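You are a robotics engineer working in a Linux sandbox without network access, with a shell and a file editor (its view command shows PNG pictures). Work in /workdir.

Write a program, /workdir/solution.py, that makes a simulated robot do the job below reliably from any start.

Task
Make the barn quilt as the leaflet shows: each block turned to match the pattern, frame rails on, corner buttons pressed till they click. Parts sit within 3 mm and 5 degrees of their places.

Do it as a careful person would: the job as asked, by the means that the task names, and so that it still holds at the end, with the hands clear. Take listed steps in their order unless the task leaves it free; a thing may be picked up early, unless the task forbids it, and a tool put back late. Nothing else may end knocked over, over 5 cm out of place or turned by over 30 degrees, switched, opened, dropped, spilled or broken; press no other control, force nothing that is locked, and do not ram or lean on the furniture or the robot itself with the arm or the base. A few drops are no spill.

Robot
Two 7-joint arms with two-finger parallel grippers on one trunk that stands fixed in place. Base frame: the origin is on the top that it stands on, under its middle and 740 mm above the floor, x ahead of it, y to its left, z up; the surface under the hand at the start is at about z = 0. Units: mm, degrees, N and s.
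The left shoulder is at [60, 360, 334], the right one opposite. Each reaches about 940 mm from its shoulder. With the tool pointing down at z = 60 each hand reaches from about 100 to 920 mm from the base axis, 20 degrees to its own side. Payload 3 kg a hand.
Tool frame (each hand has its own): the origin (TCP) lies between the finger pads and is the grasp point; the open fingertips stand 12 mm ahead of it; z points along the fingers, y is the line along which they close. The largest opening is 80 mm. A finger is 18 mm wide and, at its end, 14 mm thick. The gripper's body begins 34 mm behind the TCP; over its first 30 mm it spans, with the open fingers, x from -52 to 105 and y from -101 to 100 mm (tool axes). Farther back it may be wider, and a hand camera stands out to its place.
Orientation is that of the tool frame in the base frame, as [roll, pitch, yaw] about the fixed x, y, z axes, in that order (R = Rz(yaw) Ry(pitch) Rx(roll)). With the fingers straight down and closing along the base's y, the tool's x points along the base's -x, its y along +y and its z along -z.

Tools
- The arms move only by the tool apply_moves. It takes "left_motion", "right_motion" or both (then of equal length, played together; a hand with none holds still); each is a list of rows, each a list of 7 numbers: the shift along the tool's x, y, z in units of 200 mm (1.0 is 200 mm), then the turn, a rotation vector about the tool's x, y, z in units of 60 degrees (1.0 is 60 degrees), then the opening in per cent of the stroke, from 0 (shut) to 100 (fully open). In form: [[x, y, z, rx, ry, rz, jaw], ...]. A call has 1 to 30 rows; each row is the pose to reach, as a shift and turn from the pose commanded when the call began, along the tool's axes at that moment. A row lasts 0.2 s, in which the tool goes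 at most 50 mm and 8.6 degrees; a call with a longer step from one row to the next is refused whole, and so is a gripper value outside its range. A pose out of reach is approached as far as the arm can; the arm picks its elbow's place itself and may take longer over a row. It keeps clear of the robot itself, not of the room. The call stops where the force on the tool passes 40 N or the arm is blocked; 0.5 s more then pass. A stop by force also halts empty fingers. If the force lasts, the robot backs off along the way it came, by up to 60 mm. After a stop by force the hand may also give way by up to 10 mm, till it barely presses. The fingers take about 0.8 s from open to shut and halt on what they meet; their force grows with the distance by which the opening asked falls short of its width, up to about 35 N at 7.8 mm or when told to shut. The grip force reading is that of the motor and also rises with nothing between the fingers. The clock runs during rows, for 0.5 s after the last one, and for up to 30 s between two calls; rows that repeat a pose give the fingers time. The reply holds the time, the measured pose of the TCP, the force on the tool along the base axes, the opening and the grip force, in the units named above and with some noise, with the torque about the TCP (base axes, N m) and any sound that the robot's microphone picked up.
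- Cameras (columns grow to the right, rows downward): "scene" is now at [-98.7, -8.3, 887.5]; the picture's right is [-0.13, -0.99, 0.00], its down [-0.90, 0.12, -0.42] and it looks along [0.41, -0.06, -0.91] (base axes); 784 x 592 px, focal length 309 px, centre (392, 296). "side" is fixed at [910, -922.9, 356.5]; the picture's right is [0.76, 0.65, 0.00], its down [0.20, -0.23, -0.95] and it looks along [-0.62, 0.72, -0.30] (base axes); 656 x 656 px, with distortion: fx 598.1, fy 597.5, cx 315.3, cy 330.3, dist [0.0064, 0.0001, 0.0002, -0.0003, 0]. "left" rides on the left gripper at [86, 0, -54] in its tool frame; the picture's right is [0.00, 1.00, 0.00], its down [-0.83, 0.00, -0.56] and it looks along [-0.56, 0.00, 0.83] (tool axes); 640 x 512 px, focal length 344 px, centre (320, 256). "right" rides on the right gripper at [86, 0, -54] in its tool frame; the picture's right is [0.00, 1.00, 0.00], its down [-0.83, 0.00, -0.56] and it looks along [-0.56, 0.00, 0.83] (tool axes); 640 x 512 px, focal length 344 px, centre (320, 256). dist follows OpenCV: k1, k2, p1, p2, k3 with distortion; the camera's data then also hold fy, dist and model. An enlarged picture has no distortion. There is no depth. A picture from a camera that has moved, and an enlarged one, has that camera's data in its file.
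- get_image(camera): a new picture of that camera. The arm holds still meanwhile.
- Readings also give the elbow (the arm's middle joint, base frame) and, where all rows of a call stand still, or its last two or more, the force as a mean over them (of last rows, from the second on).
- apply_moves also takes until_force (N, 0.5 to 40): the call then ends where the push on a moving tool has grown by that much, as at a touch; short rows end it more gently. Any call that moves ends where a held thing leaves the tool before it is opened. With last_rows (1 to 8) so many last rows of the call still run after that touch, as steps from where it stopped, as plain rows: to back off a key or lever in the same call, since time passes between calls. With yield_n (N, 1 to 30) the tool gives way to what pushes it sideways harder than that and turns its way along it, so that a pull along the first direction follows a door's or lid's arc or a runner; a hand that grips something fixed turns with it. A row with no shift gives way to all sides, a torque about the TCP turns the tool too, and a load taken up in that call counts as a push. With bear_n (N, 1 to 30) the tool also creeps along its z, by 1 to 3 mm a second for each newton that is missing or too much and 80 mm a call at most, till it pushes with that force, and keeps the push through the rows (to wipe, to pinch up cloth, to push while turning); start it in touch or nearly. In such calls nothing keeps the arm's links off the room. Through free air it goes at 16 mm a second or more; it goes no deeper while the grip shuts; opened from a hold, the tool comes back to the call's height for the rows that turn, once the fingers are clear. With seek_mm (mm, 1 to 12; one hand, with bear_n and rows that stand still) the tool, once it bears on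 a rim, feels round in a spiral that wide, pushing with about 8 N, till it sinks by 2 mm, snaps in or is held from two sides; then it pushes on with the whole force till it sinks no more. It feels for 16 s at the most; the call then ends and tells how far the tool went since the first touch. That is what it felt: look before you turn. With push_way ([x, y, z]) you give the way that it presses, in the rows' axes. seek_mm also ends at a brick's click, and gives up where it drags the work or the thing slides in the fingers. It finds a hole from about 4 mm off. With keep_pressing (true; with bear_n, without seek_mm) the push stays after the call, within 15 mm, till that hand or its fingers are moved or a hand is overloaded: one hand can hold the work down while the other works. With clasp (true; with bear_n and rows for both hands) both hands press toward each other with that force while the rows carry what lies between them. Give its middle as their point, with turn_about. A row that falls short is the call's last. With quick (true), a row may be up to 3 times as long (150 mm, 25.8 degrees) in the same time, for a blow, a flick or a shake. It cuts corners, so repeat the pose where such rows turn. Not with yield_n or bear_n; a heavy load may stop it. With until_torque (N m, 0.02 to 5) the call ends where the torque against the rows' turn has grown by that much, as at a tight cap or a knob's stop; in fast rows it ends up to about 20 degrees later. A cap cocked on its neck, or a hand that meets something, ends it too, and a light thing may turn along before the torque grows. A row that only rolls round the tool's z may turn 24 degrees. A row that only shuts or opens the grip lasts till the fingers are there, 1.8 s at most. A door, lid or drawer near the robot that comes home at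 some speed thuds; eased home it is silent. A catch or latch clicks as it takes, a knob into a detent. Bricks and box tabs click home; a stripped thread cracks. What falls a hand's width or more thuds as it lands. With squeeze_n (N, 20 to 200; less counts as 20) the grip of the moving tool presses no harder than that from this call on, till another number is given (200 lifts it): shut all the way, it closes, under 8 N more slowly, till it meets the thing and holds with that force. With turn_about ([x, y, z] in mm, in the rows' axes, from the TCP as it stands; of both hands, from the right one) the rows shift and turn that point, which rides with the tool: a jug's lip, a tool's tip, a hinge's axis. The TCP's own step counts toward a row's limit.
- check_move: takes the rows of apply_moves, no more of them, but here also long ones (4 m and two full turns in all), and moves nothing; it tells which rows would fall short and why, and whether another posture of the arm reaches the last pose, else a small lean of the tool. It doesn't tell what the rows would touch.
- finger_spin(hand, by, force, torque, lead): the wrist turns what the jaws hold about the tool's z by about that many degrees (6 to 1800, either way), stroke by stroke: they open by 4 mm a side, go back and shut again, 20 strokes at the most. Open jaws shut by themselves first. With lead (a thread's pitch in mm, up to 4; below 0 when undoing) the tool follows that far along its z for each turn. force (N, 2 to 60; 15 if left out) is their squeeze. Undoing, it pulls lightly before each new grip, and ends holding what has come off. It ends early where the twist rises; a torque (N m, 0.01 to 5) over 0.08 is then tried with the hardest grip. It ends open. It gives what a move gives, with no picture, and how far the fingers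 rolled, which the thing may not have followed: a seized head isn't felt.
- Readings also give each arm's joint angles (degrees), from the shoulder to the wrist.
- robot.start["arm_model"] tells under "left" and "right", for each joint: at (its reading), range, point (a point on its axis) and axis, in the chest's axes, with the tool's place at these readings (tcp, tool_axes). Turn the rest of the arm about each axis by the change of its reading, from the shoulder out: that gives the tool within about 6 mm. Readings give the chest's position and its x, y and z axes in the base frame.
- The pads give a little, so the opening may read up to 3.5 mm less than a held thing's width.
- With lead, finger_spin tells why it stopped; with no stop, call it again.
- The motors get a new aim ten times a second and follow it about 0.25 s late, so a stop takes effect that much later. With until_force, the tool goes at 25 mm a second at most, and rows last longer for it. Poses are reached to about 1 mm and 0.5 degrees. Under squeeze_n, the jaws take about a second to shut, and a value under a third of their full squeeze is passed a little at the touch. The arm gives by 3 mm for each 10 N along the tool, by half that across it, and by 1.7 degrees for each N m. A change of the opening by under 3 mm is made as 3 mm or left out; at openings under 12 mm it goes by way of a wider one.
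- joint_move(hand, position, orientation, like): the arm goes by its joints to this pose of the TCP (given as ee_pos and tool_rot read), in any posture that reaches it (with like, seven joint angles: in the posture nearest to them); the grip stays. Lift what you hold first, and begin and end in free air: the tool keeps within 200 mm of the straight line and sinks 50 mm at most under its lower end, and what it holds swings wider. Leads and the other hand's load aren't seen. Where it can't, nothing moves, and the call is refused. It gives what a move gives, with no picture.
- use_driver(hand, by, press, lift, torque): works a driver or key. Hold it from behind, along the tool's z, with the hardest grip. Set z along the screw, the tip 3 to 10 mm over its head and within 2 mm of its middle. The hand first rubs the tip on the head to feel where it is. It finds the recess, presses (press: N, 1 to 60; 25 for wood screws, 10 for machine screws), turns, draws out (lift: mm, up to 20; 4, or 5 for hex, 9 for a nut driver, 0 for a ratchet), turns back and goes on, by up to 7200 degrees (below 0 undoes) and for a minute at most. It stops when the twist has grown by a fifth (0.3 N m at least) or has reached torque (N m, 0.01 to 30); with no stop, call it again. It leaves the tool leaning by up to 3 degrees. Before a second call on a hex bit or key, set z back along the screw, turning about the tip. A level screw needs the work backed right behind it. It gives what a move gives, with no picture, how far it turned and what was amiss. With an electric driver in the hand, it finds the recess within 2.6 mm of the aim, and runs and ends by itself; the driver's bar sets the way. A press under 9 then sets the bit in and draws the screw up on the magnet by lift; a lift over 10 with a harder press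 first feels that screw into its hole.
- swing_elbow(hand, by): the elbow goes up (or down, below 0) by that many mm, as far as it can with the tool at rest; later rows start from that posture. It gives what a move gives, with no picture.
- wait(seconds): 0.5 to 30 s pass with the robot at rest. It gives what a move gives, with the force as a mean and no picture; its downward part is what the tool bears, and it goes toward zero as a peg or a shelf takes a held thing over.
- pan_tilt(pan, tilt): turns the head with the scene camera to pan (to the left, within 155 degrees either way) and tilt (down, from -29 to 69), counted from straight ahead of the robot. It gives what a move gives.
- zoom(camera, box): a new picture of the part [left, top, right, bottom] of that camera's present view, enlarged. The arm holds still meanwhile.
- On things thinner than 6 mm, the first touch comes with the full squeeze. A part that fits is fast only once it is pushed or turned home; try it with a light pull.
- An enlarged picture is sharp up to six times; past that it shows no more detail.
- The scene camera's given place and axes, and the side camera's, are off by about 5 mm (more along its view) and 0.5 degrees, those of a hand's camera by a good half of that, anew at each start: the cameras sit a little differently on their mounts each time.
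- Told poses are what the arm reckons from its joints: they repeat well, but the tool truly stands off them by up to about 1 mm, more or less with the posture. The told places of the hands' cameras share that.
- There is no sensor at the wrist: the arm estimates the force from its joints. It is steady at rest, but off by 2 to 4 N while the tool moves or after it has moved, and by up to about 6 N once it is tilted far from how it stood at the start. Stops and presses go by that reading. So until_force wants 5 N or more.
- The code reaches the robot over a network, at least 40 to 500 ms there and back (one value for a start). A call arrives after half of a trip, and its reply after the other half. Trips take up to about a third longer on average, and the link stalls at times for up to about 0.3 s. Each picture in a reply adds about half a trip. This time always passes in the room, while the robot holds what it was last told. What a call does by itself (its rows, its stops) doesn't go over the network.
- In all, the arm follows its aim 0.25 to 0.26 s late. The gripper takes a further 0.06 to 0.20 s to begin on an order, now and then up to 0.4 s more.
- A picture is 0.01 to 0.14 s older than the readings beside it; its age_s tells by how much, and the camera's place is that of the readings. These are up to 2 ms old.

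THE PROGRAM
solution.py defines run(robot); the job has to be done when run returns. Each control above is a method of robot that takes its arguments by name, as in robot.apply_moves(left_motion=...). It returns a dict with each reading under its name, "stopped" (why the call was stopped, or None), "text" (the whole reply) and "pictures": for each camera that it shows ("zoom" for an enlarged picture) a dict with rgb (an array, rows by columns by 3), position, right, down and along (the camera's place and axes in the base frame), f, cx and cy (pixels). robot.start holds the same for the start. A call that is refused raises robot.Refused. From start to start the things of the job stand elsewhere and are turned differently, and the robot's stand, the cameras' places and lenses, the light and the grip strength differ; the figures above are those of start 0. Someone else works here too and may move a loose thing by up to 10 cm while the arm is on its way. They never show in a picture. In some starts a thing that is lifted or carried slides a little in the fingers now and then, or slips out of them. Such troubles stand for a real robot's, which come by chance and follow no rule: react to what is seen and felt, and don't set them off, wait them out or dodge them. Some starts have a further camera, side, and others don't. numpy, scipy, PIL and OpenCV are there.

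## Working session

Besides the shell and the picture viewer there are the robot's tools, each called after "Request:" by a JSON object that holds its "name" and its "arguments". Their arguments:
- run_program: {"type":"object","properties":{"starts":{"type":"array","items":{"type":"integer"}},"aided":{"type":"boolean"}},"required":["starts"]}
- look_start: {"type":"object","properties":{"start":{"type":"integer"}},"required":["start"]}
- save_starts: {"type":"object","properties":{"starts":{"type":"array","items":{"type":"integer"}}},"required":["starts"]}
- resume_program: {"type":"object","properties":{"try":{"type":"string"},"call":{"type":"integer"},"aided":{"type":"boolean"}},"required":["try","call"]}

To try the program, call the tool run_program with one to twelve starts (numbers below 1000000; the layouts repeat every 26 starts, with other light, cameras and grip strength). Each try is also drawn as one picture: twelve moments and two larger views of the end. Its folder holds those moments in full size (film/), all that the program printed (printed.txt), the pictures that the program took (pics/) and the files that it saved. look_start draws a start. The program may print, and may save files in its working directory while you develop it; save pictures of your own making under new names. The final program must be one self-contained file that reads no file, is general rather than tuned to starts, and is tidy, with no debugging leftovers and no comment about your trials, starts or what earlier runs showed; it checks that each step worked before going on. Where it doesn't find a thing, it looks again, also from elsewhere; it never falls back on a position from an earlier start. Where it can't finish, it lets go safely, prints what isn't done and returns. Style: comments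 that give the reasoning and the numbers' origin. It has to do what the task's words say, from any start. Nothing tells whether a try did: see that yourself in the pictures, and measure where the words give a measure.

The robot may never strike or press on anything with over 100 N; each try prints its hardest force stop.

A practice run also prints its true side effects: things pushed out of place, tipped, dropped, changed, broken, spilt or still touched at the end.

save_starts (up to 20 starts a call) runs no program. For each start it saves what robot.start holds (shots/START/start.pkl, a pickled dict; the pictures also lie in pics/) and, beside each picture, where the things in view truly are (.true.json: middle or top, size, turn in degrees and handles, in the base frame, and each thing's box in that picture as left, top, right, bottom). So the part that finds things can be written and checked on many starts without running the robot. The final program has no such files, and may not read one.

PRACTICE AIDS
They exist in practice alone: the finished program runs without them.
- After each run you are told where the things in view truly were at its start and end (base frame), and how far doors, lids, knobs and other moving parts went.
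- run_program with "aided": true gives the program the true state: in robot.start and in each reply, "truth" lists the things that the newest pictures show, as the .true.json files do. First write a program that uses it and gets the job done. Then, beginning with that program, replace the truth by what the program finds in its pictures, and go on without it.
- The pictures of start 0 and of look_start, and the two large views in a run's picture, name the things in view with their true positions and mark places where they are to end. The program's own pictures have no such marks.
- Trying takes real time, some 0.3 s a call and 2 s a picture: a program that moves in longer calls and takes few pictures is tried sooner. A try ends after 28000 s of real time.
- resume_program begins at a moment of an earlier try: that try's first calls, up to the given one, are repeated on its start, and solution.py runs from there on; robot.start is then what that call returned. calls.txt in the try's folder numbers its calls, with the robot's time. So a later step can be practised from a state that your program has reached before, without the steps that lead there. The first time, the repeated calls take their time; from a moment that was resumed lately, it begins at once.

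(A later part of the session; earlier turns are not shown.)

```bash
cd /workdir; cat > dev/t_stray_plan.py <<'E'
import os;os.environ['OMP_NUM_THREADS']=os.environ['OPENBLAS_NUM_THREADS']='1'
exec(open('/workdir/dev/load.py').read());exec(open('/workdir/dev/world.py').read())
class R: pass
def job_for(i,board=None):
    room,b,parts=layout(i);r=R();r.start=pickle.load(open(f'shots/{i}/start.pkl','rb'));j=Job(r);j.map=Map(room);j.map.board=b;j.map.parts=parts;j.map.surface[:]=TABLE;j.main='right'
    j.parking={'left':FOLDS[0]+[100,0,0,0,0,0,0],'right':FOLDS[0]+[-100,0,0,0,0,0,0]}
    if board is not None: b.T=board
    elif not serves(j.motion('right'),b.T,b.places): b.T=next(j.board_goals())
    j.map.parts=[p for p in parts if overlap(p.corners(),apply(b.T,SLAB*1.08))==0]
    return j
def attempt(j,s):
    j.map.parts.append(s)
    try:
        for h in j.hands_for(s.T[:3,3]):
            p=j.plan(h,[s],j.map.free_spots(s,'right',()),True)
            if p:
                g=j.map.ground([s]);return h[0],round(float(finger_room(j.motion(h),g,s.T@p.grasp,p.opening-3)),1),round(float(finger_room(j.motion(h),g,s.T@p.grasp,p.width+3)),1)
    finally: j.map.parts.remove(s)
if sys.argv[1]=='108':
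    j=job_for(4,flat(255,-88,-93));b=j.map.board;b.places[0].filled=True
    for p in b.places:
        if any(gap(b.T@p.on_board,shift(*x))<5 for x in ((257,-38),(305,-91))): p.filled=True
    j.map.parts=[p for p in j.map.parts if p.T[1,3]>60 or p.T[1,3]<-200]
    for dx,dy in lattice((-1,0,1),(-1,0,1)): print(dx,dy,attempt(j,Part(STRIPED,flat(193+dx,-15+dy,-47,21))))
else:
  for i in map(int,sys.argv[1:]):
    j=job_for(i);b=j.map.board;rng=np.random.default_rng(i);out=[]
    for n in range(12):
        k=rng.integers(0,17)
        for m,p in enumerate(b.places): p.filled=m<k
        kind=b.places[k].kind;T=b.T@flat(*rng.uniform(-85,85,2),rng.uniform(0,360))
        z=max(S[:,2].max() for S in j.map.board_solids() if overlap(S,apply(T,kind.corners))>0)
        r=attempt(j,Part(kind,shift(z=z)@T));out.append('none:'+kind.name[0] if r is None else 'ok' if min(r[1:])>-1.5 else f'BAD{r}')
    print(i,out,flush=True)
E
python dev/t_stray_plan.py 108; (python dev/t_stray_plan.py 0 2 4 6 8 & python dev/t_stray_plan.py 1 3 5 7 9; wait)
```

```text
-1.0 -1.0 ('r', 5.0, 5.0)
-1.0 0.0 ('r', 5.0, 5.0)
-1.0 1.0 ('r', 5.0, 5.0)
0.0 -1.0 ('r', 5.0, 5.0)
0.0 0.0 ('r', 5.0, 5.0)
0.0 1.0 ('r', 5.0, 5.0)
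1.0 -1.0 ('r', 5.0, 5.0)
1.0 0.0 ('r', 5.0, 5.0)
1.0 1.0 ('r', 5.0, 5.0)
1 ['ok', 'ok', 'ok', 'ok', 'ok', 'ok', 'ok', 'ok', 'ok', 'ok', 'ok', 'ok']
0 ['ok', 'ok', 'ok', 'ok', 'ok', 'ok', 'ok', 'ok', 'ok', 'ok', 'ok', 'ok']
3 ['ok', 'ok', 'ok', 'ok', 'ok', 'ok', 'ok', 'ok', 'ok', 'ok', 'ok', 'ok']
2 ['ok', 'ok', 'ok', 'ok', 'ok', 'ok', 'ok', 'ok', 'ok', 'ok', 'ok', 'ok']
4 ['ok', 'ok', 'ok', 'ok', 'ok', 'ok', 'ok', 'ok', 'ok', 'ok', 'ok', 'ok']
5 ['ok', 'ok', 'ok', 'ok', 'ok', 'ok', 'ok', 'ok', 'ok', 'ok', 'ok', 'ok']
7 ['ok', 'ok', 'ok', 'ok', 'ok', 'ok', 'ok', 'ok', 'ok', 'ok', 'ok', 'ok']
6 ['ok', 'ok', 'ok', 'ok', 'ok', 'ok', 'ok', 'ok', 'ok', 'ok', 'ok', 'ok']
9 ['ok', 'ok', 'ok', 'ok', 'ok', 'ok', 'ok', 'ok', 'ok', 'ok', 'ok', 'ok']
8 ['ok', 'ok', 'ok', 'ok', 'ok', 'ok', 'ok', 'ok', 'ok', 'ok', 'ok', 'ok']
```

```bash
cd /workdir; bash dev/build.sh
```

```text
2515 solution.py
```

Request:
{"name": "run_program", "arguments": {"starts": [108,113,114], "aided": true}}

```text
start 108: the program ran to its end; ended at 757 s after 551 calls; force stops 0; side effects: none; picture: runs/022_start108/film.png
truly, at the start (base frame, mm): quilt backing board middle [240.0, -89.0, 14.0], turned -93.0 degrees; yellow block middle [297.0, 169.0, 10.0], turned -83.0 degrees; blue striped block middle [177.0, 67.0, 10.0], turned 26.0 degrees; blue striped block middle [286.0, 286.0, 10.0], turned -112.0 degrees; blue striped block middle [445.0, 164.0, 10.0], turned 90.0 degrees; blue striped block middle [85.0, 108.0, 10.0], turned 163.0 degrees; red triangle block middle [469.0, 246.0, 10.0], turned 99.0 degrees; red triangle block middle [158.0, 187.0, 10.0], turned -82.0 degrees; red triangle block middle [294.0, 89.0, 10.0], turned 178.0 degrees; red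 triangle block middle [406.0, 85.0, 10.0], turned 7.0 degrees; green frame rail middle [261.0, -270.0, 10.0], turned 13.0 degrees; green frame rail middle [241.0, -329.0, 10.0], turned -2.0 degrees; green frame rail middle [252.0, -397.0, 10.0], turned -7.0 degrees; green frame rail middle [260.0, -466.0, 10.0], turned -14.0 degrees; white corner button middle [413.0, -232.0, 16.0], turned -123.0 degrees; white corner button middle [413.0, -317.0, 16.0], turned -58.0 degrees
truly, at the end (base frame, mm): quilt backing board middle [254.0, -88.0, 14.0], turned -93.0 degrees; yellow block middle [254.0, -88.0, 22.0], turned -93.0 degrees; blue striped block middle [204.0, -85.0, 22.0], turned -93.0 degrees; blue striped block middle [257.0, -38.0, 22.0], turned 177.0 degrees; blue striped block middle [304.0, -91.0, 22.0], turned 87.0 degrees; blue striped block middle [251.0, -138.0, 22.0], turned -3.0 degrees; red triangle block middle [201.0, -135.0, 22.0], turned -3.0 degrees; red triangle block middle [207.0, -35.0, 22.0], turned -93.0 degrees; red triangle block middle [307.0, -41.0, 22.0], turned 177.0 degrees; red triangle block middle [301.0, -141.0, 22.0], turned 87.0 degrees; green frame rail middle [249.0, -175.0, 22.0], turned -3.0 degrees; green frame rail middle [167.0, -83.0, 22.0], turned 87.0 degrees; green frame rail middle [341.0, -93.0, 22.0], turned 87.0 degrees; green frame rail middle [259.0, 0.0, 22.0], turned -3.0 degrees; white corner button middle [347.0, -6.0, 28.0], turned -97.0 degrees; white corner button middle [172.0, 5.0, 28.0], turned 57.0 degrees
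real 828 cpu 29

start 113: the program ran to its end; ended at 826 s after 576 calls; force stops 1, the hardest at 40 N; side effects: none; picture: runs/022_start113/film.png
truly, at the start (base frame, mm): quilt backing board middle [367.0, -203.0, 14.0], turned -40.0 degrees; yellow block middle [175.0, -29.0, 10.0], turned -30.0 degrees; blue striped block middle [115.0, -210.0, 10.0], turned 19.0 degrees; blue striped block middle [88.0, 31.0, 10.0], turned -45.0 degrees; blue striped block middle [243.0, 59.0, 10.0], turned 135.0 degrees; blue striped block middle [15.0, -167.0, 10.0], turned -166.0 degrees; red triangle block middle [260.0, 166.0, 10.0], turned 103.0 degrees; red triangle block middle [65.0, -100.0, 10.0], turned -23.0 degrees; red triangle block middle [236.0, -96.0, 10.0], turned -150.0 degrees; red triangle block middle [296.0, 19.0, 10.0], turned 41.0 degrees; green frame rail middle [392.0, -402.0, 10.0], turned 31.0 degrees; green frame rail middle [456.0, -442.0, 10.0], turned 46.0 degrees; green frame rail middle [487.0, -477.0, 10.0], turned 40.0 degrees; green frame rail middle [498.0, -582.0, 10.0], turned 16.0 degrees; white corner button middle [477.0, -291.0, 16.0], turned -52.0 degrees; white corner button middle [566.0, -402.0, 16.0], turned -17.0 degrees
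truly, at the end (base frame, mm): quilt backing board middle [366.0, -219.0, 14.0], turned -28.0 degrees; yellow block middle [366.0, -219.0, 22.0], turned -28.0 degrees; blue striped block middle [389.0, -175.0, 22.0], turned 152.0 degrees; blue striped block middle [342.0, -263.0, 22.0], turned -28.0 degrees; blue striped block middle [410.0, -242.0, 22.0], turned 62.0 degrees; blue striped block middle [322.0, -195.0, 22.0], turned -118.0 degrees; red triangle block middle [386.0, -286.0, 22.0], turned 62.0 degrees; red triangle block middle [298.0, -239.0, 22.0], turned -28.0 degrees; red triangle block middle [345.0, -151.0, 22.0], turned -118.0 degrees; red triangle block middle [433.0, -198.0, 22.0], turned 152.0 degrees; green frame rail middle [443.0, -260.0, 22.0], turned 62.0 degrees; green frame rail middle [325.0, -296.0, 22.0], turned -28.0 degrees; green frame rail middle [289.0, -177.0, 22.0], turned 62.0 degrees; green frame rail middle [407.0, -141.0, 22.0], turned 152.0 degrees; white corner button middle [484.0, -183.0, 28.0], turned -21.0 degrees; white corner button middle [402.0, -337.0, 28.0], turned -13.0 degrees
real 919 cpu 34

start 114: the program ran to its end; ended at 847 s after 578 calls; force stops 0; side effects: none; picture: runs/022_start114/film.png
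truly, at the start (base frame, mm): quilt backing board middle [240.0, -201.0, 14.0], turned -79.0 degrees; yellow block middle [293.0, 57.0, 10.0], turned -85.0 degrees; blue striped block middle [203.0, -26.0, 10.0], turned -15.0 degrees; blue striped block middle [288.0, 134.0, 10.0], turned -88.0 degrees; blue striped block middle [401.0, 60.0, 10.0], turned 100.0 degrees; blue striped block middle [203.0, 156.0, 10.0], turned -170.0 degrees; red triangle block middle [481.0, 148.0, 10.0], turned 55.0 degrees; red triangle block middle [140.0, 63.0, 10.0], turned -110.0 degrees; red triangle block middle [290.0, -31.0, 10.0], turned 161.0 degrees; red triangle block middle [409.0, -111.0, 10.0], turned -29.0 degrees; green frame rail middle [264.0, -374.0, 10.0], turned 0.0 degrees; green frame rail middle [190.0, -426.0, 10.0], turned 10.0 degrees; green frame rail middle [239.0, -496.0, 10.0], turned 3.0 degrees; green frame rail middle [221.0, -583.0, 10.0], turned -21.0 degrees; white corner button middle [302.0, -431.0, 16.0], turned -56.0 degrees; white corner button middle [421.0, -362.0, 16.0], turned -65.0 degrees
truly, at the end (base frame, mm): quilt backing board middle [254.0, -81.0, 14.0], turned -91.0 degrees; yellow block middle [255.0, -81.0, 22.0], turned -91.0 degrees; blue striped block middle [254.0, -131.0, 22.0], turned -1.0 degrees; blue striped block middle [204.0, -80.0, 22.0], turned -91.0 degrees; blue striped block middle [304.0, -82.0, 22.0], turned 89.0 degrees; blue striped block middle [255.0, -31.0, 22.0], turned 179.0 degrees; red triangle block middle [204.0, -130.0, 22.0], turned -1.0 degrees; red triangle block middle [303.0, -132.0, 22.0], turned 89.0 degrees; red triangle block middle [205.0, -31.0, 22.0], turned -91.0 degrees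; red triangle block middle [305.0, -32.0, 22.0], turned 179.0 degrees; green frame rail middle [342.0, -83.0, 22.0], turned 89.0 degrees; green frame rail middle [167.0, -80.0, 22.0], turned 89.0 degrees; green frame rail middle [253.0, -169.0, 22.0], turned -1.0 degrees; green frame rail middle [256.0, 6.0, 22.0], turned -1.0 degrees; white corner button middle [165.0, -167.0, 28.0], turned -3.0 degrees; white corner button middle [343.0, 5.0, 28.0], turned -4.0 degrees
real 920 cpu 30
```

```bash
cd /workdir; for r in 108 113 114; do grep -E "^\[[0-9]+\] [0-9]+ s:" runs/022_start$r/log.txt | grep -v "is in place" | cut -c1-150; echo; done; cat dev/stops.py; python dev/stops.py 022_start113
```

```text
[43] 49 s: the board is slid into easy reach
[160] 211 s: a part has slipped out of the fingers
[412] 564 s: the right hand has set a frame rail aside
[551] 757 s: the quilt is finished

[43] 54 s: the board is slid into easy reach
[50] 64 s: the thing is not where it was
[124] 173 s: the right hand has set a blue striped block aside
[172] 253 s: the right hand has set a blue striped block aside
[221] 330 s: the right hand has set a blue striped block aside
[576] 826 s: the quilt is finished

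[43] 63 s: the right hand has set a blue striped block aside
[62] 92 s: the right hand has set a red triangle block aside
[82] 116 s: the board is slid into easy reach
[427] 621 s: the right hand has set a frame rail aside
[578] 846 s: the quilt is finished

import pickle,sys,re
for name in sys.argv[1:]:
    L=pickle.load(open(f'/workdir/runs/{name}/calls.pkl','rb'));last=''
    for i,(n,kw,r) in enumerate(L):
        if isinstance(r,dict):
            m=re.search('stops so far.*',r.get('text',''));h=re.search('heard.*',r.get('text',''))
            if m and m[0]!=last: last=m[0];print(name,i,n,kw.get('until_force'),last,'|',(r['stopped'] or '')[:110])
            elif h and 'snap' not in h[0] or r.get('stopped') and 'as much as was asked' not in r['stopped']: print(name,i,n,h and h[0],(r['stopped'] or '')[:110])
022_start113 435 apply_moves 9 stops so far: 1, the hardest at 40 N | stopped in row 20 (right hand): the force on the tool passed its limit at 40 N (the readings are from after th
```

```bash
cd /workdir; python dev/calls.py 022_start113 424-440; . dev/f.sh; f 022_start113 424 440; python - <<'E'
import pickle,numpy as np
# force at the end of each first press
for name in ('022_start108','022_start113','022_start114'):
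    L=pickle.load(open(f'/workdir/runs/{name}/calls.pkl','rb'))
    print(name,[(i,round(r['right_contact_force'][2]),round(r['time_s']-L[i-1][2]['time_s'],1)) for i,(n,kw,r) in enumerate(L) if n=='apply_moves' and kw.get('until_force')==9])
E
```

```text
424 apply r 6 619.3 [289.0, -177.1, 72.2] [ 179  -15 -118] [  25    1   13 -165  -12  151   33] w 23.1 F [0.8, -0.7, 0.2] 
426 get_image right
427 apply r 4 622.2 [288.8, -177.1, 59.0] [-179  -14 -118] [  25    4   12 -164  -16  154   37] w 23.1 F [-0.3, 0.5, 0.4] 
429 get_image right
430 apply r 1 624.6 [288.7, -177.2, 59.0] [-179  -14 -118] [  25    4   12 -164  -16  154   37] w 23.1 F [-0.4, 0.4, 0.5] 
431 apply r 7 626.6 [288.2, -177.3, 48.2] [-179  -15 -117] [  26    7   11 -164  -19  155   39] w 23.1 F [-1.2, -0.3, -1.0] 
432 apply r 1 627.6 [288.4, -177.3, 48.6] [-179  -15 -117] [  26    7   11 -164  -19  155   39] w 34.2 F [-1.3, -0.2, -1.0] 
433 apply r 1 628.4 [287.9, -177.4, 66.8] [-179  -15 -117] [  25    2   13 -165  -14  152   35] w 34.2 F [-0.1, 0.2, -1.5] 
434 apply r 1 629.7 [288.0, -177.3, 66.7] [-179  -15 -117] [  25    2   13 -165  -14  152   35] w 0.0 F [-0.1, 0.1, -1.3] 
435 apply r 23 634.2 [289.2, -176.9, 46.4] [-179  -15 -117] [  25    7   11 -163  -20  156   39] w 9.4 F [-0.7, 0.3, -0.8] stops so far: 1, the hardest at 40 N | stopped in row 20 (right hand): the force on the tool passed its limit at 40 N (the readings are from after the stop); the commande
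436 apply r 1 635.0 [287.5, -177.2, 66.0] [-179  -15 -117] [  25    2   13 -165  -14  152   35] w 0.0 F [-1.3, 0.4, -0.5] stops so far: 1, the hardest at 40 N
437 apply r 3 636.3 [287.7, -176.5, 136.5] [-179  -15 -117] [  27  -13   14 -166   -3  138   26] w 0.0 F [-0.5, 0.3, 1.3] stops so far: 1, the hardest at 40 N
439 get_image right
440 joint r [  15    9  -19 -141  -25  127   14] 639.6 [454.9, -443.0, 123.2] [-180  -29 -134] [  13    8  -17 -142  -25  127   14] w 0.0 F [-1.1, 0.0, 2.3] stops so far: 1, the hardest at 40 N
[426] held counts 73 73 76 [ 0.  -0.   0.1  0.  -0.2 -0. ]
[426] miss [ 0.3  0.1 13.9] grasp [ 0.6 -0.5 22.5] (0.74, array([ 365.4, -219. ,    1.1]), -28.25)
[429] held counts 73 73 76 [ 0.1 -0.   0.3 -0.  -0.3 -0. ]
[429] miss [0.1 0.1 0.7] grasp [ 0.4 -0.  22.3] (0.71, array([ 365.6, -219. ,    1.3]), -28.22)
[431] down 25.92 26.94 [-1.2, -0.3, -1.0]
[435] press 9 0.42 [-0.7, 0.3, -0.8] False
[439] share 1.0
[439] 637 s: a frame rail is in place
022_start108 [(65, -1, 4.2), (92, 0, 3.7), (119, 3, 3.8), (144, 7, 4.6), (196, 1, 4.0), (221, 1, 4.5), (246, 0, 4.4), (273, 0, 4.4), (307, 3, 4.4), (334, 0, 4.6), (364, 1, 4.4), (391, 2, 4.4), (437, 1, 4.7)]
022_start113 [(75, 1, 4.4), (103, 8, 5.0), (149, 0, 4.2), (198, 1, 4.9), (245, 1, 4.0), (271, 2, 5.0), (297, 0, 4.7), (324, 0, 4.9), (351, 3, 4.6), (378, 2, 4.7), (404, 1, 4.9), (435, -1, 4.5), (461, 2, 4.8)]
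022_start114 [(104, 1, 3.5), (129, 2, 3.7), (154, 1, 3.7), (180, 1, 3.3), (208, 2, 3.4), (234, 2, 4.8), (261, 2, 4.9), (288, 2, 4.5), (316, 3, 4.4), (351, 2, 4.6), (378, 2, 4.8), (405, 2, 4.5), (452, 2, 4.4)]
```

```bash
cd /workdir; cat > dev/z_resume.py <<'E'


_find = Scout.prepare
def _prepare(job):
    rig = job.rig
    job.map = Map(Room(rig.look("scene")))
    job.map.board.T = flat(255, -88, -93)
    job.map.board.places[0].filled = True
    for p in job.map.board.places:
        if any(gap(job.map.board.T @ p.on_board, shift(*x)) < 5 for x in ((257, -38), (305, -91))): p.filled = True
    _find(job)
    job.in_doubt = Part(STRIPED, flat(190, -10, 0))
Scout.prepare = _prepare
_fr = finger_room
_take = Handler.take
def _t(job, make_plan):
    def mp():
        p = make_plan()
        if p:
            g = p.thing.T @ p.grasp
            print('PLAN', p.thing.T[:3, 3], lean_of(p.thing.T), yaw_of(p.thing.T), p.width, p.opening, g[:3, 3], heading(g),
                  [round(float(finger_room(job.motion(p.hand), job.map.ground([p.thing]), g, p.opening - k)), 1) for k in (0, 3, 8, 13)])
        return p
    if len(job.to_do()) < 14: raise RuntimeError('enough')
    return _take(job, mp)
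Handler.take = _t
PATIENCE = 4
E
cat src/[a-z]_*.py dev/z_debug.py dev/z_resume.py > solution.py
```

```text
(no output)
```

Request:
{"name": "resume_program", "arguments": {"try": "021_start108", "call": 150, "aided": true}}

```text
start 108: the program ran to its end; ended at 312 s after 83 calls; force stops 0; side effects: none; picture: runs/023_start108/film.png
truly, at the start (base frame, mm): quilt backing board middle [240.0, -89.0, 14.0], turned -93.0 degrees; yellow block middle [297.0, 169.0, 10.0], turned -83.0 degrees; blue striped block middle [177.0, 67.0, 10.0], turned 26.0 degrees; blue striped block middle [286.0, 286.0, 10.0], turned -112.0 degrees; blue striped block middle [445.0, 164.0, 10.0], turned 90.0 degrees; blue striped block middle [85.0, 108.0, 10.0], turned 163.0 degrees; red triangle block middle [469.0, 246.0, 10.0], turned 99.0 degrees; red triangle block middle [158.0, 187.0, 10.0], turned -82.0 degrees; red triangle block middle [294.0, 89.0, 10.0], turned 178.0 degrees; red triangle block middle [406.0, 85.0, 10.0], turned 7.0 degrees; green frame rail middle [261.0, -270.0, 10.0], turned 13.0 degrees; green frame rail middle [241.0, -329.0, 10.0], turned -2.0 degrees; green frame rail middle [252.0, -397.0, 10.0], turned -7.0 degrees; green frame rail middle [260.0, -466.0, 10.0], turned -14.0 degrees; white corner button middle [413.0, -232.0, 16.0], turned -123.0 degrees; white corner button middle [413.0, -317.0, 16.0], turned -58.0 degrees
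truly, at the end (base frame, mm): quilt backing board middle [255.0, -88.0, 14.0], turned -93.0 degrees; yellow block middle [255.0, -88.0, 22.0], turned -93.0 degrees; blue striped block middle [193.0, -15.0, 31.0], turned -47.0 degrees; blue striped block middle [257.0, -38.0, 22.0], turned 177.0 degrees; blue striped block middle [305.0, -91.0, 22.0], turned 87.0 degrees; blue striped block middle [85.0, 108.0, 10.0], turned 163.0 degrees; red triangle block middle [469.0, 246.0, 10.0], turned 99.0 degrees; red triangle block middle [158.0, 187.0, 10.0], turned -82.0 degrees; red triangle block middle [294.0, 89.0, 10.0], turned 178.0 degrees; red triangle block middle [406.0, 85.0, 10.0], turned 7.0 degrees; green frame rail middle [261.0, -270.0, 10.0], turned 13.0 degrees; green frame rail middle [241.0, -329.0, 10.0], turned -2.0 degrees; green frame rail middle [252.0, -397.0, 10.0], turned -7.0 degrees; green frame rail middle [260.0, -466.0, 10.0], turned -14.0 degrees; white corner button middle [413.0, -232.0, 16.0], turned -123.0 degrees; white corner button middle [413.0, -317.0, 16.0], turned -58.0 degrees
real 102 cpu 13
```

```bash
cd /workdir; cat runs/023_start108/log.txt | cut -c1-220; python dev/calls.py 022_start108 144-145 | cut -c1-400;  python - <<'E'
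import pickle,numpy as np
L=pickle.load(open(f'/workdir/runs/022_start113/calls.pkl','rb'))
print(L[435][2]['text']); print(L[404][2]['text'])
E
```

```text
[2] 209 s: the leaflet is not to be seen
[4] 210 s: the leaflet is not to be seen
[39] worth 1.014948140477141 0.9508137958679871 [(0.94, 17)]
[39] stray blue striped block (array([196.5, -15.5,  21.6]), 17.455558992830873, -135.14970291364492)
[39] PLAN [196.5 -15.5  21.6] 17.455558992830873 -135.14970291364492 49.0 69.0 [198.1  -6.1  42.6] 42.68923842274811 [6.3, 6.7, -10.7, -10.1]
[42] PLAN [196.5 -15.5  21.6] 17.455558992830873 -135.14970291364492 49.0 69.0 [190.7 -13.4  41.2] 42.68923842274811 [4.9, -11.6, -12.2, -11.5]
[46] 268 s: there is no room for the fingers
[48] PLAN [196.5 -15.5  21.6] 17.455558992830873 -135.14970291364492 49.0 69.0 [190.7 -13.4  41.2] 42.68923842274811 [4.9, -11.6, -12.2, -11.5]
[50] PLAN [196.5 -15.5  21.6] 17.455558992830873 -135.14970291364492 49.0 69.0 [190.7 -13.4  41.2] 42.68923842274811 [4.9, -11.6, -12.2, -11.5]
[54] 277 s: there is no room for the fingers
[56] PLAN [196.5 -15.5  21.6] 17.455558992830873 -135.14970291364492 49.0 69.0 [190.7 -13.4  41.2] 42.68923842274811 [4.9, -11.6, -12.2, -11.5]
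[58] PLAN [196.5 -15.5  21.6] 17.455558992830873 -135.14970291364492 49.0 69.0 [190.7 -13.4  41.2] 42.68923842274811 [4.9, -11.6, -12.2, -11.5]
[62] 286 s: there is no room for the fingers
[64] PLAN [196.5 -15.5  21.6] 17.455558992830873 -135.14970291364492 49.0 69.0 [190.7 -13.4  41.2] 42.68923842274811 [4.9, -11.6, -12.2, -11.5]
[67] PLAN [196.5 -15.5  21.6] 17.455558992830873 -135.14970291364492 49.0 69.0 [190.7 -13.4  41.2] 42.68923842274811 [4.9, -11.6, -12.2, -11.5]
[71] 296 s: there is no room for the fingers
[73] PLAN [196.5 -15.5  21.6] 17.455558992830873 -135.14970291364492 49.0 69.0 [190.7 -13.4  41.2] 42.68923842274811 [4.9, -11.6, -12.2, -11.5]
[75] PLAN [196.5 -15.5  21.6] 17.455558992830873 -135.14970291364492 49.0 69.0 [190.7 -13.4  41.2] 42.68923842274811 [4.9, -11.6, -12.2, -11.5]
[79] 304 s: there is no room for the fingers
[83] 312 s: not done: 2 x blue striped block, 4 x red triangle block, 4 x frame rail, 4 x corner button
144 apply r 23 191.2 [203.7, -85.5, 46.4] [179 -14 -93] [ 121   15  -49 -161   19  155   11] w 0.0 F [0.3, -2.7, 7.0] stopped in row 20 (right hand): the force on the tool changed by as much as was asked; the commanded pose now lies on the row's line, as far along as the tool got
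145 apply r 1 192.1 [204.3, -85.6, 65.8] [179 -14 -93] [ 128    9  -60 -162    8  153   18] w 0.0 F [0.4, 0.8, 0.5] 
time_s: 634.2
left_ee_pos: [282.5, 95.0, 731.3]
left_tool_rot: [-179.9, 0.2, 84.9]
left_contact_force: [0.5, 1.6, 1.9]
left_moment: [-0.19, 0.05, -0.11]
left_width: 29.8
left_grip_force: 0.0
left_joint angles: [50.1, -18.1, -0.2, 75.1, 0.2, 122.9, -45.0]
left_elbow: [48.1, 375.1, 660.0]
right_ee_pos: [289.2, -176.9, 46.4]
right_tool_rot: [-179.9, -15.3, -117.9]
right_contact_force: [-0.7, 0.3, -0.8]
right_moment: [-0.01, -0.21, 0.11]
right_width: 9.4
right_grip_force: 0.1
right_joint angles: [25.9, 7.7, 11.5, 163.8, -20.0, 23.8, -5.2]
right_elbow: [162.8, -292.0, 636.0]
right joints allow a turn about the tool's z of: [130.0, -230.0]
chest position: [-0.0, -0.1, 334.1]
chest axes: [[1.0, 0.0, 0.0], [0.0, 1.0, 0.0], [0.0, 0.0, 1.0]]
head pan, tilt: [-23.2, 66.0]
stops so far: 1, the hardest at 40 N
stopped in row 20 (right hand): the force on the tool passed its limit at 40 N (the readings are from after the stop); the commanded pose is now the measured one
time_s: 593.2
left_ee_pos: [282.5, 95.0, 731.3]
left_tool_rot: [-179.9, 0.2, 84.9]
left_contact_force: [0.5, 0.8, 1.5]
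left_moment: [-0.09, 0.05, -0.1]
left_width: 29.8
left_grip_force: 0.1
left_joint angles: [50.2, -18.1, -0.2, 75.1, 0.2, 122.9, -45.0]
left_elbow: [48.1, 375.1, 660.0]
right_ee_pos: [408.0, -141.9, 44.5]
right_tool_rot: [-179.8, 0.5, -28.0]
right_contact_force: [-0.2, -1.2, 0.6]
right_moment: [0.33, -0.16, 0.11]
right_width: 0.0
right_grip_force: 31.2
right_joint angles: [-2.9, 19.9, 27.2, 150.4, -35.9, 14.6, -94.1]
right_elbow: [238.2, -331.0, 606.0]
right joints allow a turn about the tool's z of: [290.0, -140.0]
chest position: [-0.0, -0.1, 334.1]
chest axes: [[1.0, 0.0, 0.0], [0.0, 1.0, 0.0], [0.0, 0.0, 1.0]]
head pan, tilt: [-23.2, 66.0]
stopped in row 21 (right hand): the force on the tool changed by as much as was asked; the commanded pose now lies on the row's line, as far along as the tool got
```

```bash
cd /workdir; cat > /tmp/e.py <<'E'
exec(open('/workdir/dev/sub.py').read())
sub('f_plan.py','''    The fingers are opened by the widest play that fits."""
    poses, costs = (np.array(column) for column in zip(*grasps))
    openings = np.minimum(width + np.array(plays), STROKE)
    fits = np.array([finger_room(motion, ground, T @ poses, opening) > 0 for opening in openings])
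''','''    The fingers are opened by the widest play that fits, and need room all the way as they close."""
    poses, costs = (np.array(column) for column in zip(*grasps))
    openings = np.minimum(width + np.array(plays), STROKE)
    fits = np.logical_and.accumulate([finger_room(motion, ground, T @ poses, opening) > 0 for opening in openings[::-1]])[::-1]
''')
sub('i_job.py','''        self.main = None      # the hand that builds
''','''        self.main = None      # the hand that builds
        self.tried = []       # the grasps that were tried since a part was last placed
''')
sub('i_job.py','''        """The arm's freedom with the other one parked, or as it stands if it has no parking yet."""
        other = self.parking.get(OTHER[hand], self.rig.posture(OTHER[hand]))
        return Motion(hand, self.map.room, other, self.rig.refused[hand] + self.rig.struck, under_way)
''','''        """The arm's freedom with the other one parked, or as it stands if it has no parking yet.
        A new plan doesn't use a grasp that has come to nothing twice."""
        other = self.parking.get(OTHER[hand], self.rig.posture(OTHER[hand]))
        futile = [] if under_way else [A for A, B in itertools.combinations(self.tried, 2) if pose_distance(A, B) < 10]
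        return Motion(hand, self.map.room, other, self.rig.refused[hand] + self.rig.struck + futile, under_way)
''')
sub('i_job.py','''        thing, before = plan.thing, plan.thing.T
''','''        thing, before = plan.thing, plan.thing.T
        self.tried.append(before @ plan.grasp)
''')
sub('i_job.py','''        self.in_doubt = None
        self.say(f"a {kind.name} is in place")''','''        self.in_doubt, self.tried = None, []
        self.say(f"a {kind.name} is in place")''')
sub('i_job.py','''            for refused in self.rig.refused.values():      # what was in the way may be gone by now
                refused.clear()''','''            for shunned in (*self.rig.refused.values(), self.tried):      # what was in the way may be gone by now
                shunned.clear()''')
E
python /tmp/e.py; cat src/[a-z]_*.py dev/z_debug.py dev/z_resume.py | sed 's/job.map = Map(Room(rig.look("scene")))/job.map = Map(job.find_room())/; s/^PATIENCE = 4/PATIENCE = 8/' > solution.py
```

```text
(no output)
```

Request:
{"name": "resume_program", "arguments": {"try": "021_start108", "call": 150, "aided": true}}

```text
start 108: the program ran to its end; ended at 324 s after 84 calls; force stops 0; side effects: none; picture: runs/024_start108/film.png
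truly, at the start (base frame, mm): quilt backing board middle [240.0, -89.0, 14.0], turned -93.0 degrees; yellow block middle [297.0, 169.0, 10.0], turned -83.0 degrees; blue striped block middle [177.0, 67.0, 10.0], turned 26.0 degrees; blue striped block middle [286.0, 286.0, 10.0], turned -112.0 degrees; blue striped block middle [445.0, 164.0, 10.0], turned 90.0 degrees; blue striped block middle [85.0, 108.0, 10.0], turned 163.0 degrees; red triangle block middle [469.0, 246.0, 10.0], turned 99.0 degrees; red triangle block middle [158.0, 187.0, 10.0], turned -82.0 degrees; red triangle block middle [294.0, 89.0, 10.0], turned 178.0 degrees; red triangle block middle [406.0, 85.0, 10.0], turned 7.0 degrees; green frame rail middle [261.0, -270.0, 10.0], turned 13.0 degrees; green frame rail middle [241.0, -329.0, 10.0], turned -2.0 degrees; green frame rail middle [252.0, -397.0, 10.0], turned -7.0 degrees; green frame rail middle [260.0, -466.0, 10.0], turned -14.0 degrees; white corner button middle [413.0, -232.0, 16.0], turned -123.0 degrees; white corner button middle [413.0, -317.0, 16.0], turned -58.0 degrees
truly, at the end (base frame, mm): quilt backing board middle [255.0, -88.0, 14.0], turned -93.0 degrees; yellow block middle [255.0, -88.0, 22.0], turned -93.0 degrees; blue striped block middle [205.0, -85.0, 22.0], turned -93.0 degrees; blue striped block middle [257.0, -38.0, 22.0], turned 177.0 degrees; blue striped block middle [305.0, -91.0, 22.0], turned 87.0 degrees; blue striped block middle [85.0, 108.0, 10.0], turned 163.0 degrees; red triangle block middle [469.0, 246.0, 10.0], turned 99.0 degrees; red triangle block middle [158.0, 187.0, 10.0], turned -82.0 degrees; red triangle block middle [294.0, 89.0, 10.0], turned 178.0 degrees; red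 triangle block middle [406.0, 85.0, 10.0], turned 7.0 degrees; green frame rail middle [261.0, -270.0, 10.0], turned 13.0 degrees; green frame rail middle [241.0, -329.0, 10.0], turned -2.0 degrees; green frame rail middle [252.0, -397.0, 10.0], turned -7.0 degrees; green frame rail middle [260.0, -466.0, 10.0], turned -14.0 degrees; white corner button middle [413.0, -232.0, 16.0], turned -123.0 degrees; white corner button middle [413.0, -317.0, 16.0], turned -58.0 degrees
olution.py", line 2331, in place_one
    plan = self.take(lambda: self.plan(hand, self.map.loose(kind), [
        (board.T @ place.on_board @ T, 0, place) for place in board.open_places(kind) for T in kind.turns], False))
  File "solution.py", line 2543, in _t
    if len(job.to_do()) < 14: raise RuntimeError('enough')
                              ^^^^^^^^^^^^^^^^^^^^^^^^^^^^
RuntimeError: enough

real 141 cpu 9
```

```bash
cd /workdir; cat runs/024_start108/log.txt | cut -c1-220
```

```text
[39] worth 1.0035281265677567 0.9552707139706827 [(0.94, 17)]
[39] stray blue striped block (array([196.4, -15.5,  21.7]), 17.46061594588789, -135.0355435685772)
[39] PLAN [196.4 -15.5  21.7] 17.46061594588789 -135.0355435685772 49.0 69.0 [190.1 -13.2  42.7] 134.9644564314228 [0.6, 0.8, 1.1, 1.4]
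[42] PLAN [196.4 -15.5  21.7] 17.46061594588789 -135.0355435685772 49.0 69.0 [190.1 -13.2  42.7] 134.9644564314228 [0.6, 0.8, 1.1, 1.4]
[52] held counts 74 74 74 [ 0.   0.   0.3 -0.5 -0.  -0. ]
[56] 285 s: the right hand has set a blue striped block aside
[58] PLAN [255.7 204.2   0. ] 0.0 -135.1968275971261 49.0 69.0 [255.7 204.2  22.4] 44.8031724028739 [8.0, 8.0, 8.0, 8.0]
[61] PLAN [256.1 203.9   0. ] 0.0 -135.15751762215896 49.0 69.0 [256.1 203.9  22.4] 44.84248237784105 [8.0, 8.0, 8.0, 8.0]
[71] held counts 137 137 143 [-0.  -0.   0.  -0.1  0.1  0. ]
[71] miss [ 2.1  0.5 15.2] grasp [-0.4  0.3 22.1] (0.8342245989304813, array([255. , -87.7,   0.2]), -93.17302275625923)
[74] held counts 141 141 143 [ 0.  -0.   0.  -0.1 -0.   0.1]
[74] miss [0.9 0.7 0.8] grasp [-0.4 -0.1 22. ] (0.8133333333333334, array([255.2, -88.1,   0.4]), -93.09900658421202)
[76] down 18.62100723715756 18.659458716874163 [-1.1, -0.5, -0.6]
[80] press 9 0.2906501933883803 [1.0, -2.3, 0.8] False
[84] share 1.0
[84] 323 s: a blue striped block is in place
Traceback (most recent call last):
  File "solution.py", line 2516, in run
    try: _run(rec)
         ~~~~^^^^^
  File "solution.py", line 2472, in run
    if job.build():
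       ~~~~~~~~~^^
  File "solution.py", line 2451, in build
    self.step(self.to_do()[0])
    ~~~~~~~~~^^^^^^^^^^^^^^^^^
  File "solution.py", line 2413, in step
    if self.place_one(hand, kind) or any(self.move_aside(hand, part) for part in self.map.loose(kind)):
       ~~~~~~~~~~~~~~^^^^^^^^^^^^
  File "solution.py", line 2331, in place_one
    plan = self.take(lambda: self.plan(hand, self.map.loose(kind), [
  File "solution.py", line 2543, in _t
    if len(job.to_do()) < 14: raise RuntimeError('enough')
                              ^^^^^^^^^^^^^^^^^^^^^^^^^^^^
RuntimeError: enough
```

```bash
cd /workdir; cat > /tmp/t.py <<'E'
import sys;sys.argv=['x','none'][:1]+['108']
exec(open('/workdir/dev/t_stray_plan.py').read().split("if sys.argv[1]")[0])
import collections;tot=collections.Counter()
for i in range(26):
    j=job_for(i,layout(i)[1].T);m=j.motion('right')
    for aside in (False,True):
      for p in j.map.parts:
        g=j.map.ground([p] if aside else ())
        for width,grasps in grips(p,aside):
            P=np.array([x[0] for x in grasps]);f=np.array([finger_room(m,g,p.T@P,min(width+k,80))>0 for k in (20,12,7)])
            key=(aside,p.kind.name,round(width));tot[key+('old',)]+=int(f.any(0).sum());tot[key+('new',)]+=int(f[2].sum())
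            if f.any() and f[2].sum()<.6*f.any(0).sum(): print(i,key,f.sum(1))
for k,v in sorted(tot.items()): print(k,v)
E
python /tmp/t.py
```

```text
(False, 'blue striped block', 49, 'new') 9270
(False, 'blue striped block', 49, 'old') 9334
(False, 'corner button', 24, 'new') 9841
(False, 'corner button', 24, 'old') 9842
(False, 'frame rail', 24, 'new') 7876
(False, 'frame rail', 24, 'old') 7890
(False, 'red triangle block', 49, 'new') 9464
(False, 'red triangle block', 49, 'old') 9488
(False, 'yellow block', 49, 'new') 2289
(False, 'yellow block', 49, 'old') 2315
(True, 'blue striped block', 49, 'new') 25866
(True, 'blue striped block', 49, 'old') 25882
(True, 'blue striped block', 68, 'new') 4996
(True, 'blue striped block', 68, 'old') 4997
(True, 'corner button', 24, 'new') 17286
(True, 'corner button', 24, 'old') 17290
(True, 'frame rail', 24, 'new') 15692
(True, 'frame rail', 24, 'old') 15702
(True, 'red triangle block', 49, 'new') 25300
(True, 'red triangle block', 49, 'old') 25306
(True, 'red triangle block', 68, 'new') 4853
(True, 'red triangle block', 68, 'old') 4857
(True, 'yellow block', 49, 'new') 5760
(True, 'yellow block', 49, 'old') 5760
(True, 'yellow block', 68, 'new') 1202
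(True, 'yellow block', 68, 'old') 1207
```

```bash
cd /workdir; bash dev/build.sh final; (TROUBLE=1 SEED=5 bash dev/par.sh $(seq 0 25) > /tmp/par.txt; cat /tmp/par.txt | cut -c1-200)
```

```text
2467 solution.py
Still running in the background as job /tmp/bash_jobs.1000/8c2fc4052346 (pid 3059).
```

```bash
cat /tmp/par.txt | cut -c1-200
```

```text
1 OK t=800 cpu=36 e=1.5  ['fell blue striped block 52->24', 'fell red triangle block 50->0', 'fell red triangle block 49->32', 'fell corner button 15->32'] #4 a part has slipped out of fingers, #5 blu
0 OK t=852 cpu=39 e=1.6  ['fell blue striped block 41->0', 'fell red triangle block 57->24', 'short', 'short'] SLIDE, #4 a part has slipped out of fingers, Rb, Rb, #9 a part has slipped out of fingers
2 OK t=739 cpu=33 e=1.6  ['fell yellow block 34->24', 'fell yellow block 50->20', 'fell blue striped block 50->0'] SLIDE, #2 a part has slipped out of fingers, #3 fingers met something on way down, #4
3 OK t=827 cpu=34 e=1.5  ['fell blue striped block 50->0', 'fell red triangle block 50->24', 'fell red triangle block 46->32'] SLIDE, #5 a part has slipped out of fingers, Rb, #10 a part has slipped o
4 OK t=707 cpu=29 e=1.0  ['fell blue striped block 50->20', 'fell red triangle block 50->0'] SLIDE, #3 a part has slipped out of fingers, Rb, #11 a part has slipped out of fingers, Rf 
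5 OK t=816 cpu=39 e=1.4 (-7.2, 509, {'loadroom': (-7,)}, ['swing', 'joint_move', 'call', 'ask', 'joint_move'], [0, 0, 75, -161, 83, 139, 72], [-50, -18, 0, -75, 0, 57, 0]) ['fell yellow block 50->0', 
6 OK t=881 cpu=42 e=1.5  ['fell red triangle block 46->24', 'fell frame rail 66->31', 'fell corner button 34->32'] Rr, SLIDE, Rb, #12 a part has slipped out of fingers, Rr, #16 a part has slipped out 
7 OK t=694 cpu=31 e=1.6  ['fell yellow block 50->20', 'fell yellow block 50->0', 'fell blue striped block 50->0'] #1 a part has slipped out of fingers, Rb 
9 OK t=849 cpu=40 e=1.7  ['fell blue striped block 50->31', 'fell red triangle block 50->32', 'CRASH t=411', 'fell red triangle block 55->0'] SLIDE, Rb, Rb, #7 a part has slipped out of fingers, Rb, R
8 FAIL16 t=820 cpu=69 e=0.7  ['fell blue striped block 55->32', 'CRASH t=152', 'fell blue striped block 50->32', 'fell blue striped block 50->12'] SLIDE, #4 a part has slipped out of fingers, Rb, #7 a
10 OK t=821 cpu=37 e=1.0  ['fell red triangle block 50->0', 'fell red triangle block 37->0', 'fell red triangle block 50->0', 'fell blue striped block 25->24'] #1 a part has slipped out of fingers, Rr
11 OK t=736 cpu=34 e=1.8  ['fell red triangle block 50->0', 'fell blue striped block 50->0', 'fell blue striped block 48->0'] #1 a part has slipped out of fingers, Rr, SLIDE, #5 a part has slipped out
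12 OK t=660 cpu=32 e=1.1  ['fell blue striped block 55->24'] SLIDE, #5 a part has slipped out of fingers, Rb, Rb 
13 OK t=823 cpu=39 e=1.3 (-6.2, 457, {'room': (3, [38, -7, 203]), 'loadroom': (-6,)}, ['swing', 'joint_move', 'call', 'ask', 'joint_move'], [81, -5, 5, -166, 90, 155, 83], [-50, -18, 0, -75, 0, 57, 0]
14 OK t=780 cpu=58 e=1.4  ['fell blue striped block 50->0', 'fell blue striped block 54->32', 'fell blue striped block 50->32', 'corners'] #3 a part has slipped out of fingers, Rb, Rb, Rb 
15 OK t=908 cpu=53 e=2.0  ['fell blue striped block 50->0', 'fell blue striped block 42->24', 'fell red triangle block 46->24'] Ry, Rr, Rr, SLIDE, #6 a part has slipped out of fingers, Rb, Rb, #14 a p
16 OK t=786 cpu=41 e=1.2 (-11.5, 470, {'loadroom': (-11,)}, ['swing', 'joint_move', 'call', 'ask', 'joint_move'], [89, -4, -3, -166, 132, 151, 63], [-50, -18, 0, -75, 0, 57, 0]) ['fell blue striped bl
17 OK t=760 cpu=39 e=0.8  ['fell yellow block 50->24', 'fell red triangle block 50->0', 'fell red triangle block 50->12'] SLIDE, #2 a part has slipped out of fingers, Ry, Rb, #12 a part has slipped ou
18 OK t=822 cpu=38 e=1.5  ['fell blue striped block 43->24', 'corners', 'fell blue striped block 50->0', 'fell blue striped block 50->24'] #2 a part has slipped out of fingers, #3 blue striped block d
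20 OK t=722 cpu=38 e=1.6  ['fell yellow block 50->24', 'fell blue striped block 65->32', 'fell blue striped block 50->20'] #1 a part has slipped out of fingers, Ry, #5 a part has slipped out of finger
19 OK t=781 cpu=58 e=0.8  ['corners', 'fell blue striped block 50->0', 'fell red triangle block 50->32', 'fell red triangle block 50->32'] SLIDE, Rb, #6 a part has slipped out of fingers, #8 thing is 
21 OK t=921 cpu=49 e=1.3  ['fell blue striped block 37->0', 'fell red triangle block 50->32', 'fell blue striped block 50->0'] Ry, #2 a part has slipped out of fingers, Rr, #4 a part has slipped out o
23 OK t=782 cpu=38 e=1.1  ['fell yellow block 41->0', 'fell yellow block 55->24', 'fell blue striped block 43->24'] SLIDE, #2 a part has slipped out of fingers, Ry, #7 a part has slipped out of finger
22 FAIL16 t=1160 cpu=107 e=1.3  ['fell red triangle block 37->0', 'fell blue striped block 50->0', 'fell blue striped block 50->32'] #1 a part has slipped out of fingers, Rr, Rr, SLIDE, #7 a part has 
24 OK t=796 cpu=39 e=1.0  ['fell red triangle block 50->20', 'fell red triangle block 50->12', 'fell blue striped block 50->0'] Rr, #2 a part has slipped out of fingers, Lr, #4 a part has slipped out 
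25 OK t=752 cpu=39 e=1.5  ['fell frame rail 50->0', 'fell blue striped block 50->20'] #1 a part has slipped out of fingers, SLIDE, #5 a part has slipped out of fingers, Rb, #8 a part has slipped out o
```

```bash
cd /workdir; for i in 8 22; do grep -E "^[0-9]+ s:|STEP|stray|fell|CRASH" dev/sim/$i.txt | tail -62 | awk '!/STEP/' | cut -c1-150 | uniq -f2 -c | tail -22; echo; done; grep -n "CRASH" -B8 -A3 dev/fake.py | cut -c1-220; grep -n "def drop" -A14 dev/fake.py | cut -c1-220
```

```text
      2 457 s: a red triangle block is in place
      1 510 s: the right hand has set a red triangle block aside
      1 544 s: a red triangle block is in place
      4 574 s: a frame rail is in place
      3 699 s: a corner button is in place
     20 763 s: no corner button can be reached
      1 818 s: not done: 1 x corner button

      3 430 s: a red triangle block is in place
      3 532 s: a frame rail is in place
      1 624 s: the right hand has set a frame rail aside
      1 661 s: a frame rail is in place
      3 694 s: a corner button is in place
     20 776 s: the right hand has set a corner button aside
      1 1160 s: not done: 1 x corner button

94-        for a,b in zip([A]+P,P):
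95-            if np.linalg.norm(a[:3,3]-b[:3,3])>50 or angle_between(a,b)>8.6: raise FakeRefused('step')
96-        for T,w in zip(P,W):
97-            d=np.linalg.norm(T[:3,3]-A[:3,3]);s.t+=max(.2,d/25 if until_force else 0)
98-            if len(P)==1 or abs(w-s.w[h])>1 and not s.held[h]: s.jaw(h,w)
99-            if s.trouble and s.trouble(s,h): return s.reading('the held thing left the tool')
100-            for U in between(A,T,1.0 if until_force else 10):
101-                if s.hit(h,U)>0 and s.hit(h,U)>s.hit(h,A):
102:                    if not until_force: s.log.append(f'CRASH t={s.t:.0f}')
103-                    q,_=s.ik(h,s.q[h],A);s.setq(h,q);return s.reading('force','heard: snap')
104-                A=U
105-            q,ok=s.ik(h,s.q[h],T)
--
115-                if not ok[0]: return {'text':f'would fall short: row {k+1} ('}
116-            A=T
117-        return {'text':'every row is in reach'}
118-    def joint_move(s,hand,position,orientation,like):
119-        q=np.array(like)*SIGNS[hand]+ZEROS[hand];q0=s.q[hand];Q=q0+np.linspace(0,1,12)[:,None]*(q-q0);P=tool_at(hand,Q)[:,:3,3]
120-        if P[:,2].min()<min(P[0,2],P[-1,2])-50: raise FakeRefused('sinks')
121-        for x in Q:
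122-            s.setq(hand,x);s.watch(hand)
123:            if s.hit(hand,tool_at(hand,x))>0: s.log.append('CRASH jm')
124-        s.t+=1.2+np.abs(q-q0).max()/60;return s.reading()
125-    def wait(s,seconds): s.t+=seconds+.2;return s.reading()
126-    def pan_tilt(s,pan,tilt):
73:    def drop(s,h):
74-        th=s.held[h][0];s.held[h]=None
75-        if th is s.board: return
76-        pl=s.place_of(th.kind,th.T,2.2) if th.T[2,3]<33 else None
77-        if pl:
78-            G=th.kind.nearest_turn(s.board.T@pl.on_board,th.T);s.log.append(round(float(np.abs((apply(G,th.kind.corners)-th.corners())[:,:2]).max()),1));pl.filled=True;s.parts.remove(th)
79-        else:
80-            z=max([S[:,2].max() for S in s.solids(th) if overlap(S,th.corners())>0],default=0)
81-            if th.T[2,3]-z>3 or z: s.log.append(f'fell {th.kind.name} {th.T[2,3]:.0f}->{z:.0f}')
82-            th.T=levelled(th.T,z)
83-    def poses(s,kw):
84-        h=[h for h in s.q if h+'_motion' in kw][0];rows=np.array(kw[h+'_motion']);assert 1<=len(rows)<=30 and rows[:,6].min()>=0 and rows[:,6].max()<=100
85-        T0=tool_at(h,s.q[h]);return h,T0,[T0@nudge(r[:6]*ROW_UNITS) for r in rows],rows[:,6]*.8
86-    def ik(s,h,q,T):
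87-        for k in range(3):
```

```bash
cd /workdir; cat dev/diag.py | cut -c1-200; cat > /tmp/t.py <<'E'
import sys
exec(open('/workdir/dev/sim.py').read().split("if __name__")[0])
for i in (8,22):
    n=max(int(x.split('_')[-1][:-4]) for x in glob.glob(f'dev/sim/{i}_*.pkl'))
    job,a=snap(i,n-8);f=job.rig.robot;m=job.map;b=m.board
    print(i,'board',b.T[:2,3],yaw_of(b.T),'true',f.board.T[:2,3],'serves',serves(job.motion('right'),b.T,b.open_places()),'clutter',len(m.room.clutter))
    print(' open',[(b.T@p.on_board)[:2,3] for p in b.open_places()],'parts',[(p.kind.name,p.T[:3,3]) for p in m.parts],'true',[p.T[:3,3] for p in f.parts])
    print(' refused',[T[:3,3] for T in job.rig.refused['right']],'struck',[T[:3,3] for T in job.rig.struck],'tried',len(job.tried),'idle',job.idle,'park',job.parking)
    print(' leaflet',m.room.leaflet[:2,3],yaw_of(m.room.leaflet))
E
python /tmp/t.py
```

```text
def why(m,q,load):
    frames=link_frames(m.hand,q);balls,tool=ball_centres(m.hand,frames),frames[8];mv,w,l=balls[MOVING],balls[WRIST],apply(tool,load)
    g={'room':m.room.clearance(mv)-BALL_RADIUS[MOVING],'other':ball_gaps(mv,*m.other)-18-BALL_RADIUS[MOVING],'self':ball_gaps(w,balls[SHOULDER],BALL_RADIUS[SHOULDER])-BALL_RADIUS[WRIST]-12,'low':balls
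    g['keepl']=off_bases(w,12)-KEPT_OFF;g['loadcyl']=off_bases(l,5)
    g['fore']=ball_gaps(balls[FOREARM],balls[ROOT],BALL_RADIUS[ROOT])-BALL_RADIUS[FOREARM]-28
    C={'room':mv,'other':mv,'self':w,'keepl':w,'keepr':w}
    return {k:(int(v.min()),*([np.int32(C[k][v.argmin()]).tolist()] if k in C else [])) for k,v in g.items() if v.min()<5}
def best(m,poses,load,tags,n=4):
    res=[]
    for sw in (0,45,-45,80,-80):
        q,ok=reach(m.hand,first_guess(m.hand,poses,sw),poses,40);c=m.gaps(q,load).min(-1)
        res+=[(c[k],sw,k,q[k]) for k in np.flatnonzero(ok)]
    res.sort(key=lambda r:-r[0]);seen=set()
    for c,sw,k,q in res:
        if k in seen: continue
        seen.add(k);print('   ',m.hand,tags[k],sw,int(c),np.int32(q),why(m,q,load))
        if len(seen)>=n: break
def edges_pic(v,T,pieces,span=1.5):
    im=canvas(v);e=Edges(v,T,pieces,span);m=e.misfit(T)[0];sk=v.sketch(T,pieces).labels;im[cv2.morphologyEx(sk,cv2.MORPH_GRADIENT,np.ones((2,2)))>0]=(255,255,0)
    for p,d in zip(e.targets,m): cv2.circle(im,tuple(np.int32(p)),2,(0,255,0) if abs(d)<1.5 else (0,0,255),-1)
    return im
8 board [ 359.15 -213.22] -42.8803586943198 true [ 359.34 -213.56] serves True clutter 0
 open [array([ 235.49, -217.8 ])] parts [('corner button', array([ 575.89, -255.4 ,    0.  ]))] true [array([ 578., -258.,    0.])]
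 refused [] struck [] tried 0 idle 11 park {'left': array([-75., -18.,   0., -75.,   0.,  57.,   0.]), 'right': array([  0., -18.,   0., -75.,   0.,  57.,   0.])}
 leaflet [ 489.24 -115.29] 37.35000000000001
22 board [ 326.06 -165.36] -34.27310837424815 true [ 325.9  -164.71] serves True clutter 0
 open [array([ 447.64, -142.33])] parts [('corner button', array([ 320.01, -623.96,    0.  ]))] true [array([ 320.07, -623.81,    0.  ])]
 refused [] struck [] tried 11 idle 11 park {'left': array([-50., -18.,   0., -75.,   0.,  57.,   0.]), 'right': array([  0., -18.,   0., -75.,   0.,  57.,   0.])}
 leaflet [ 475.14 -364.09] 4.571428571428572
```

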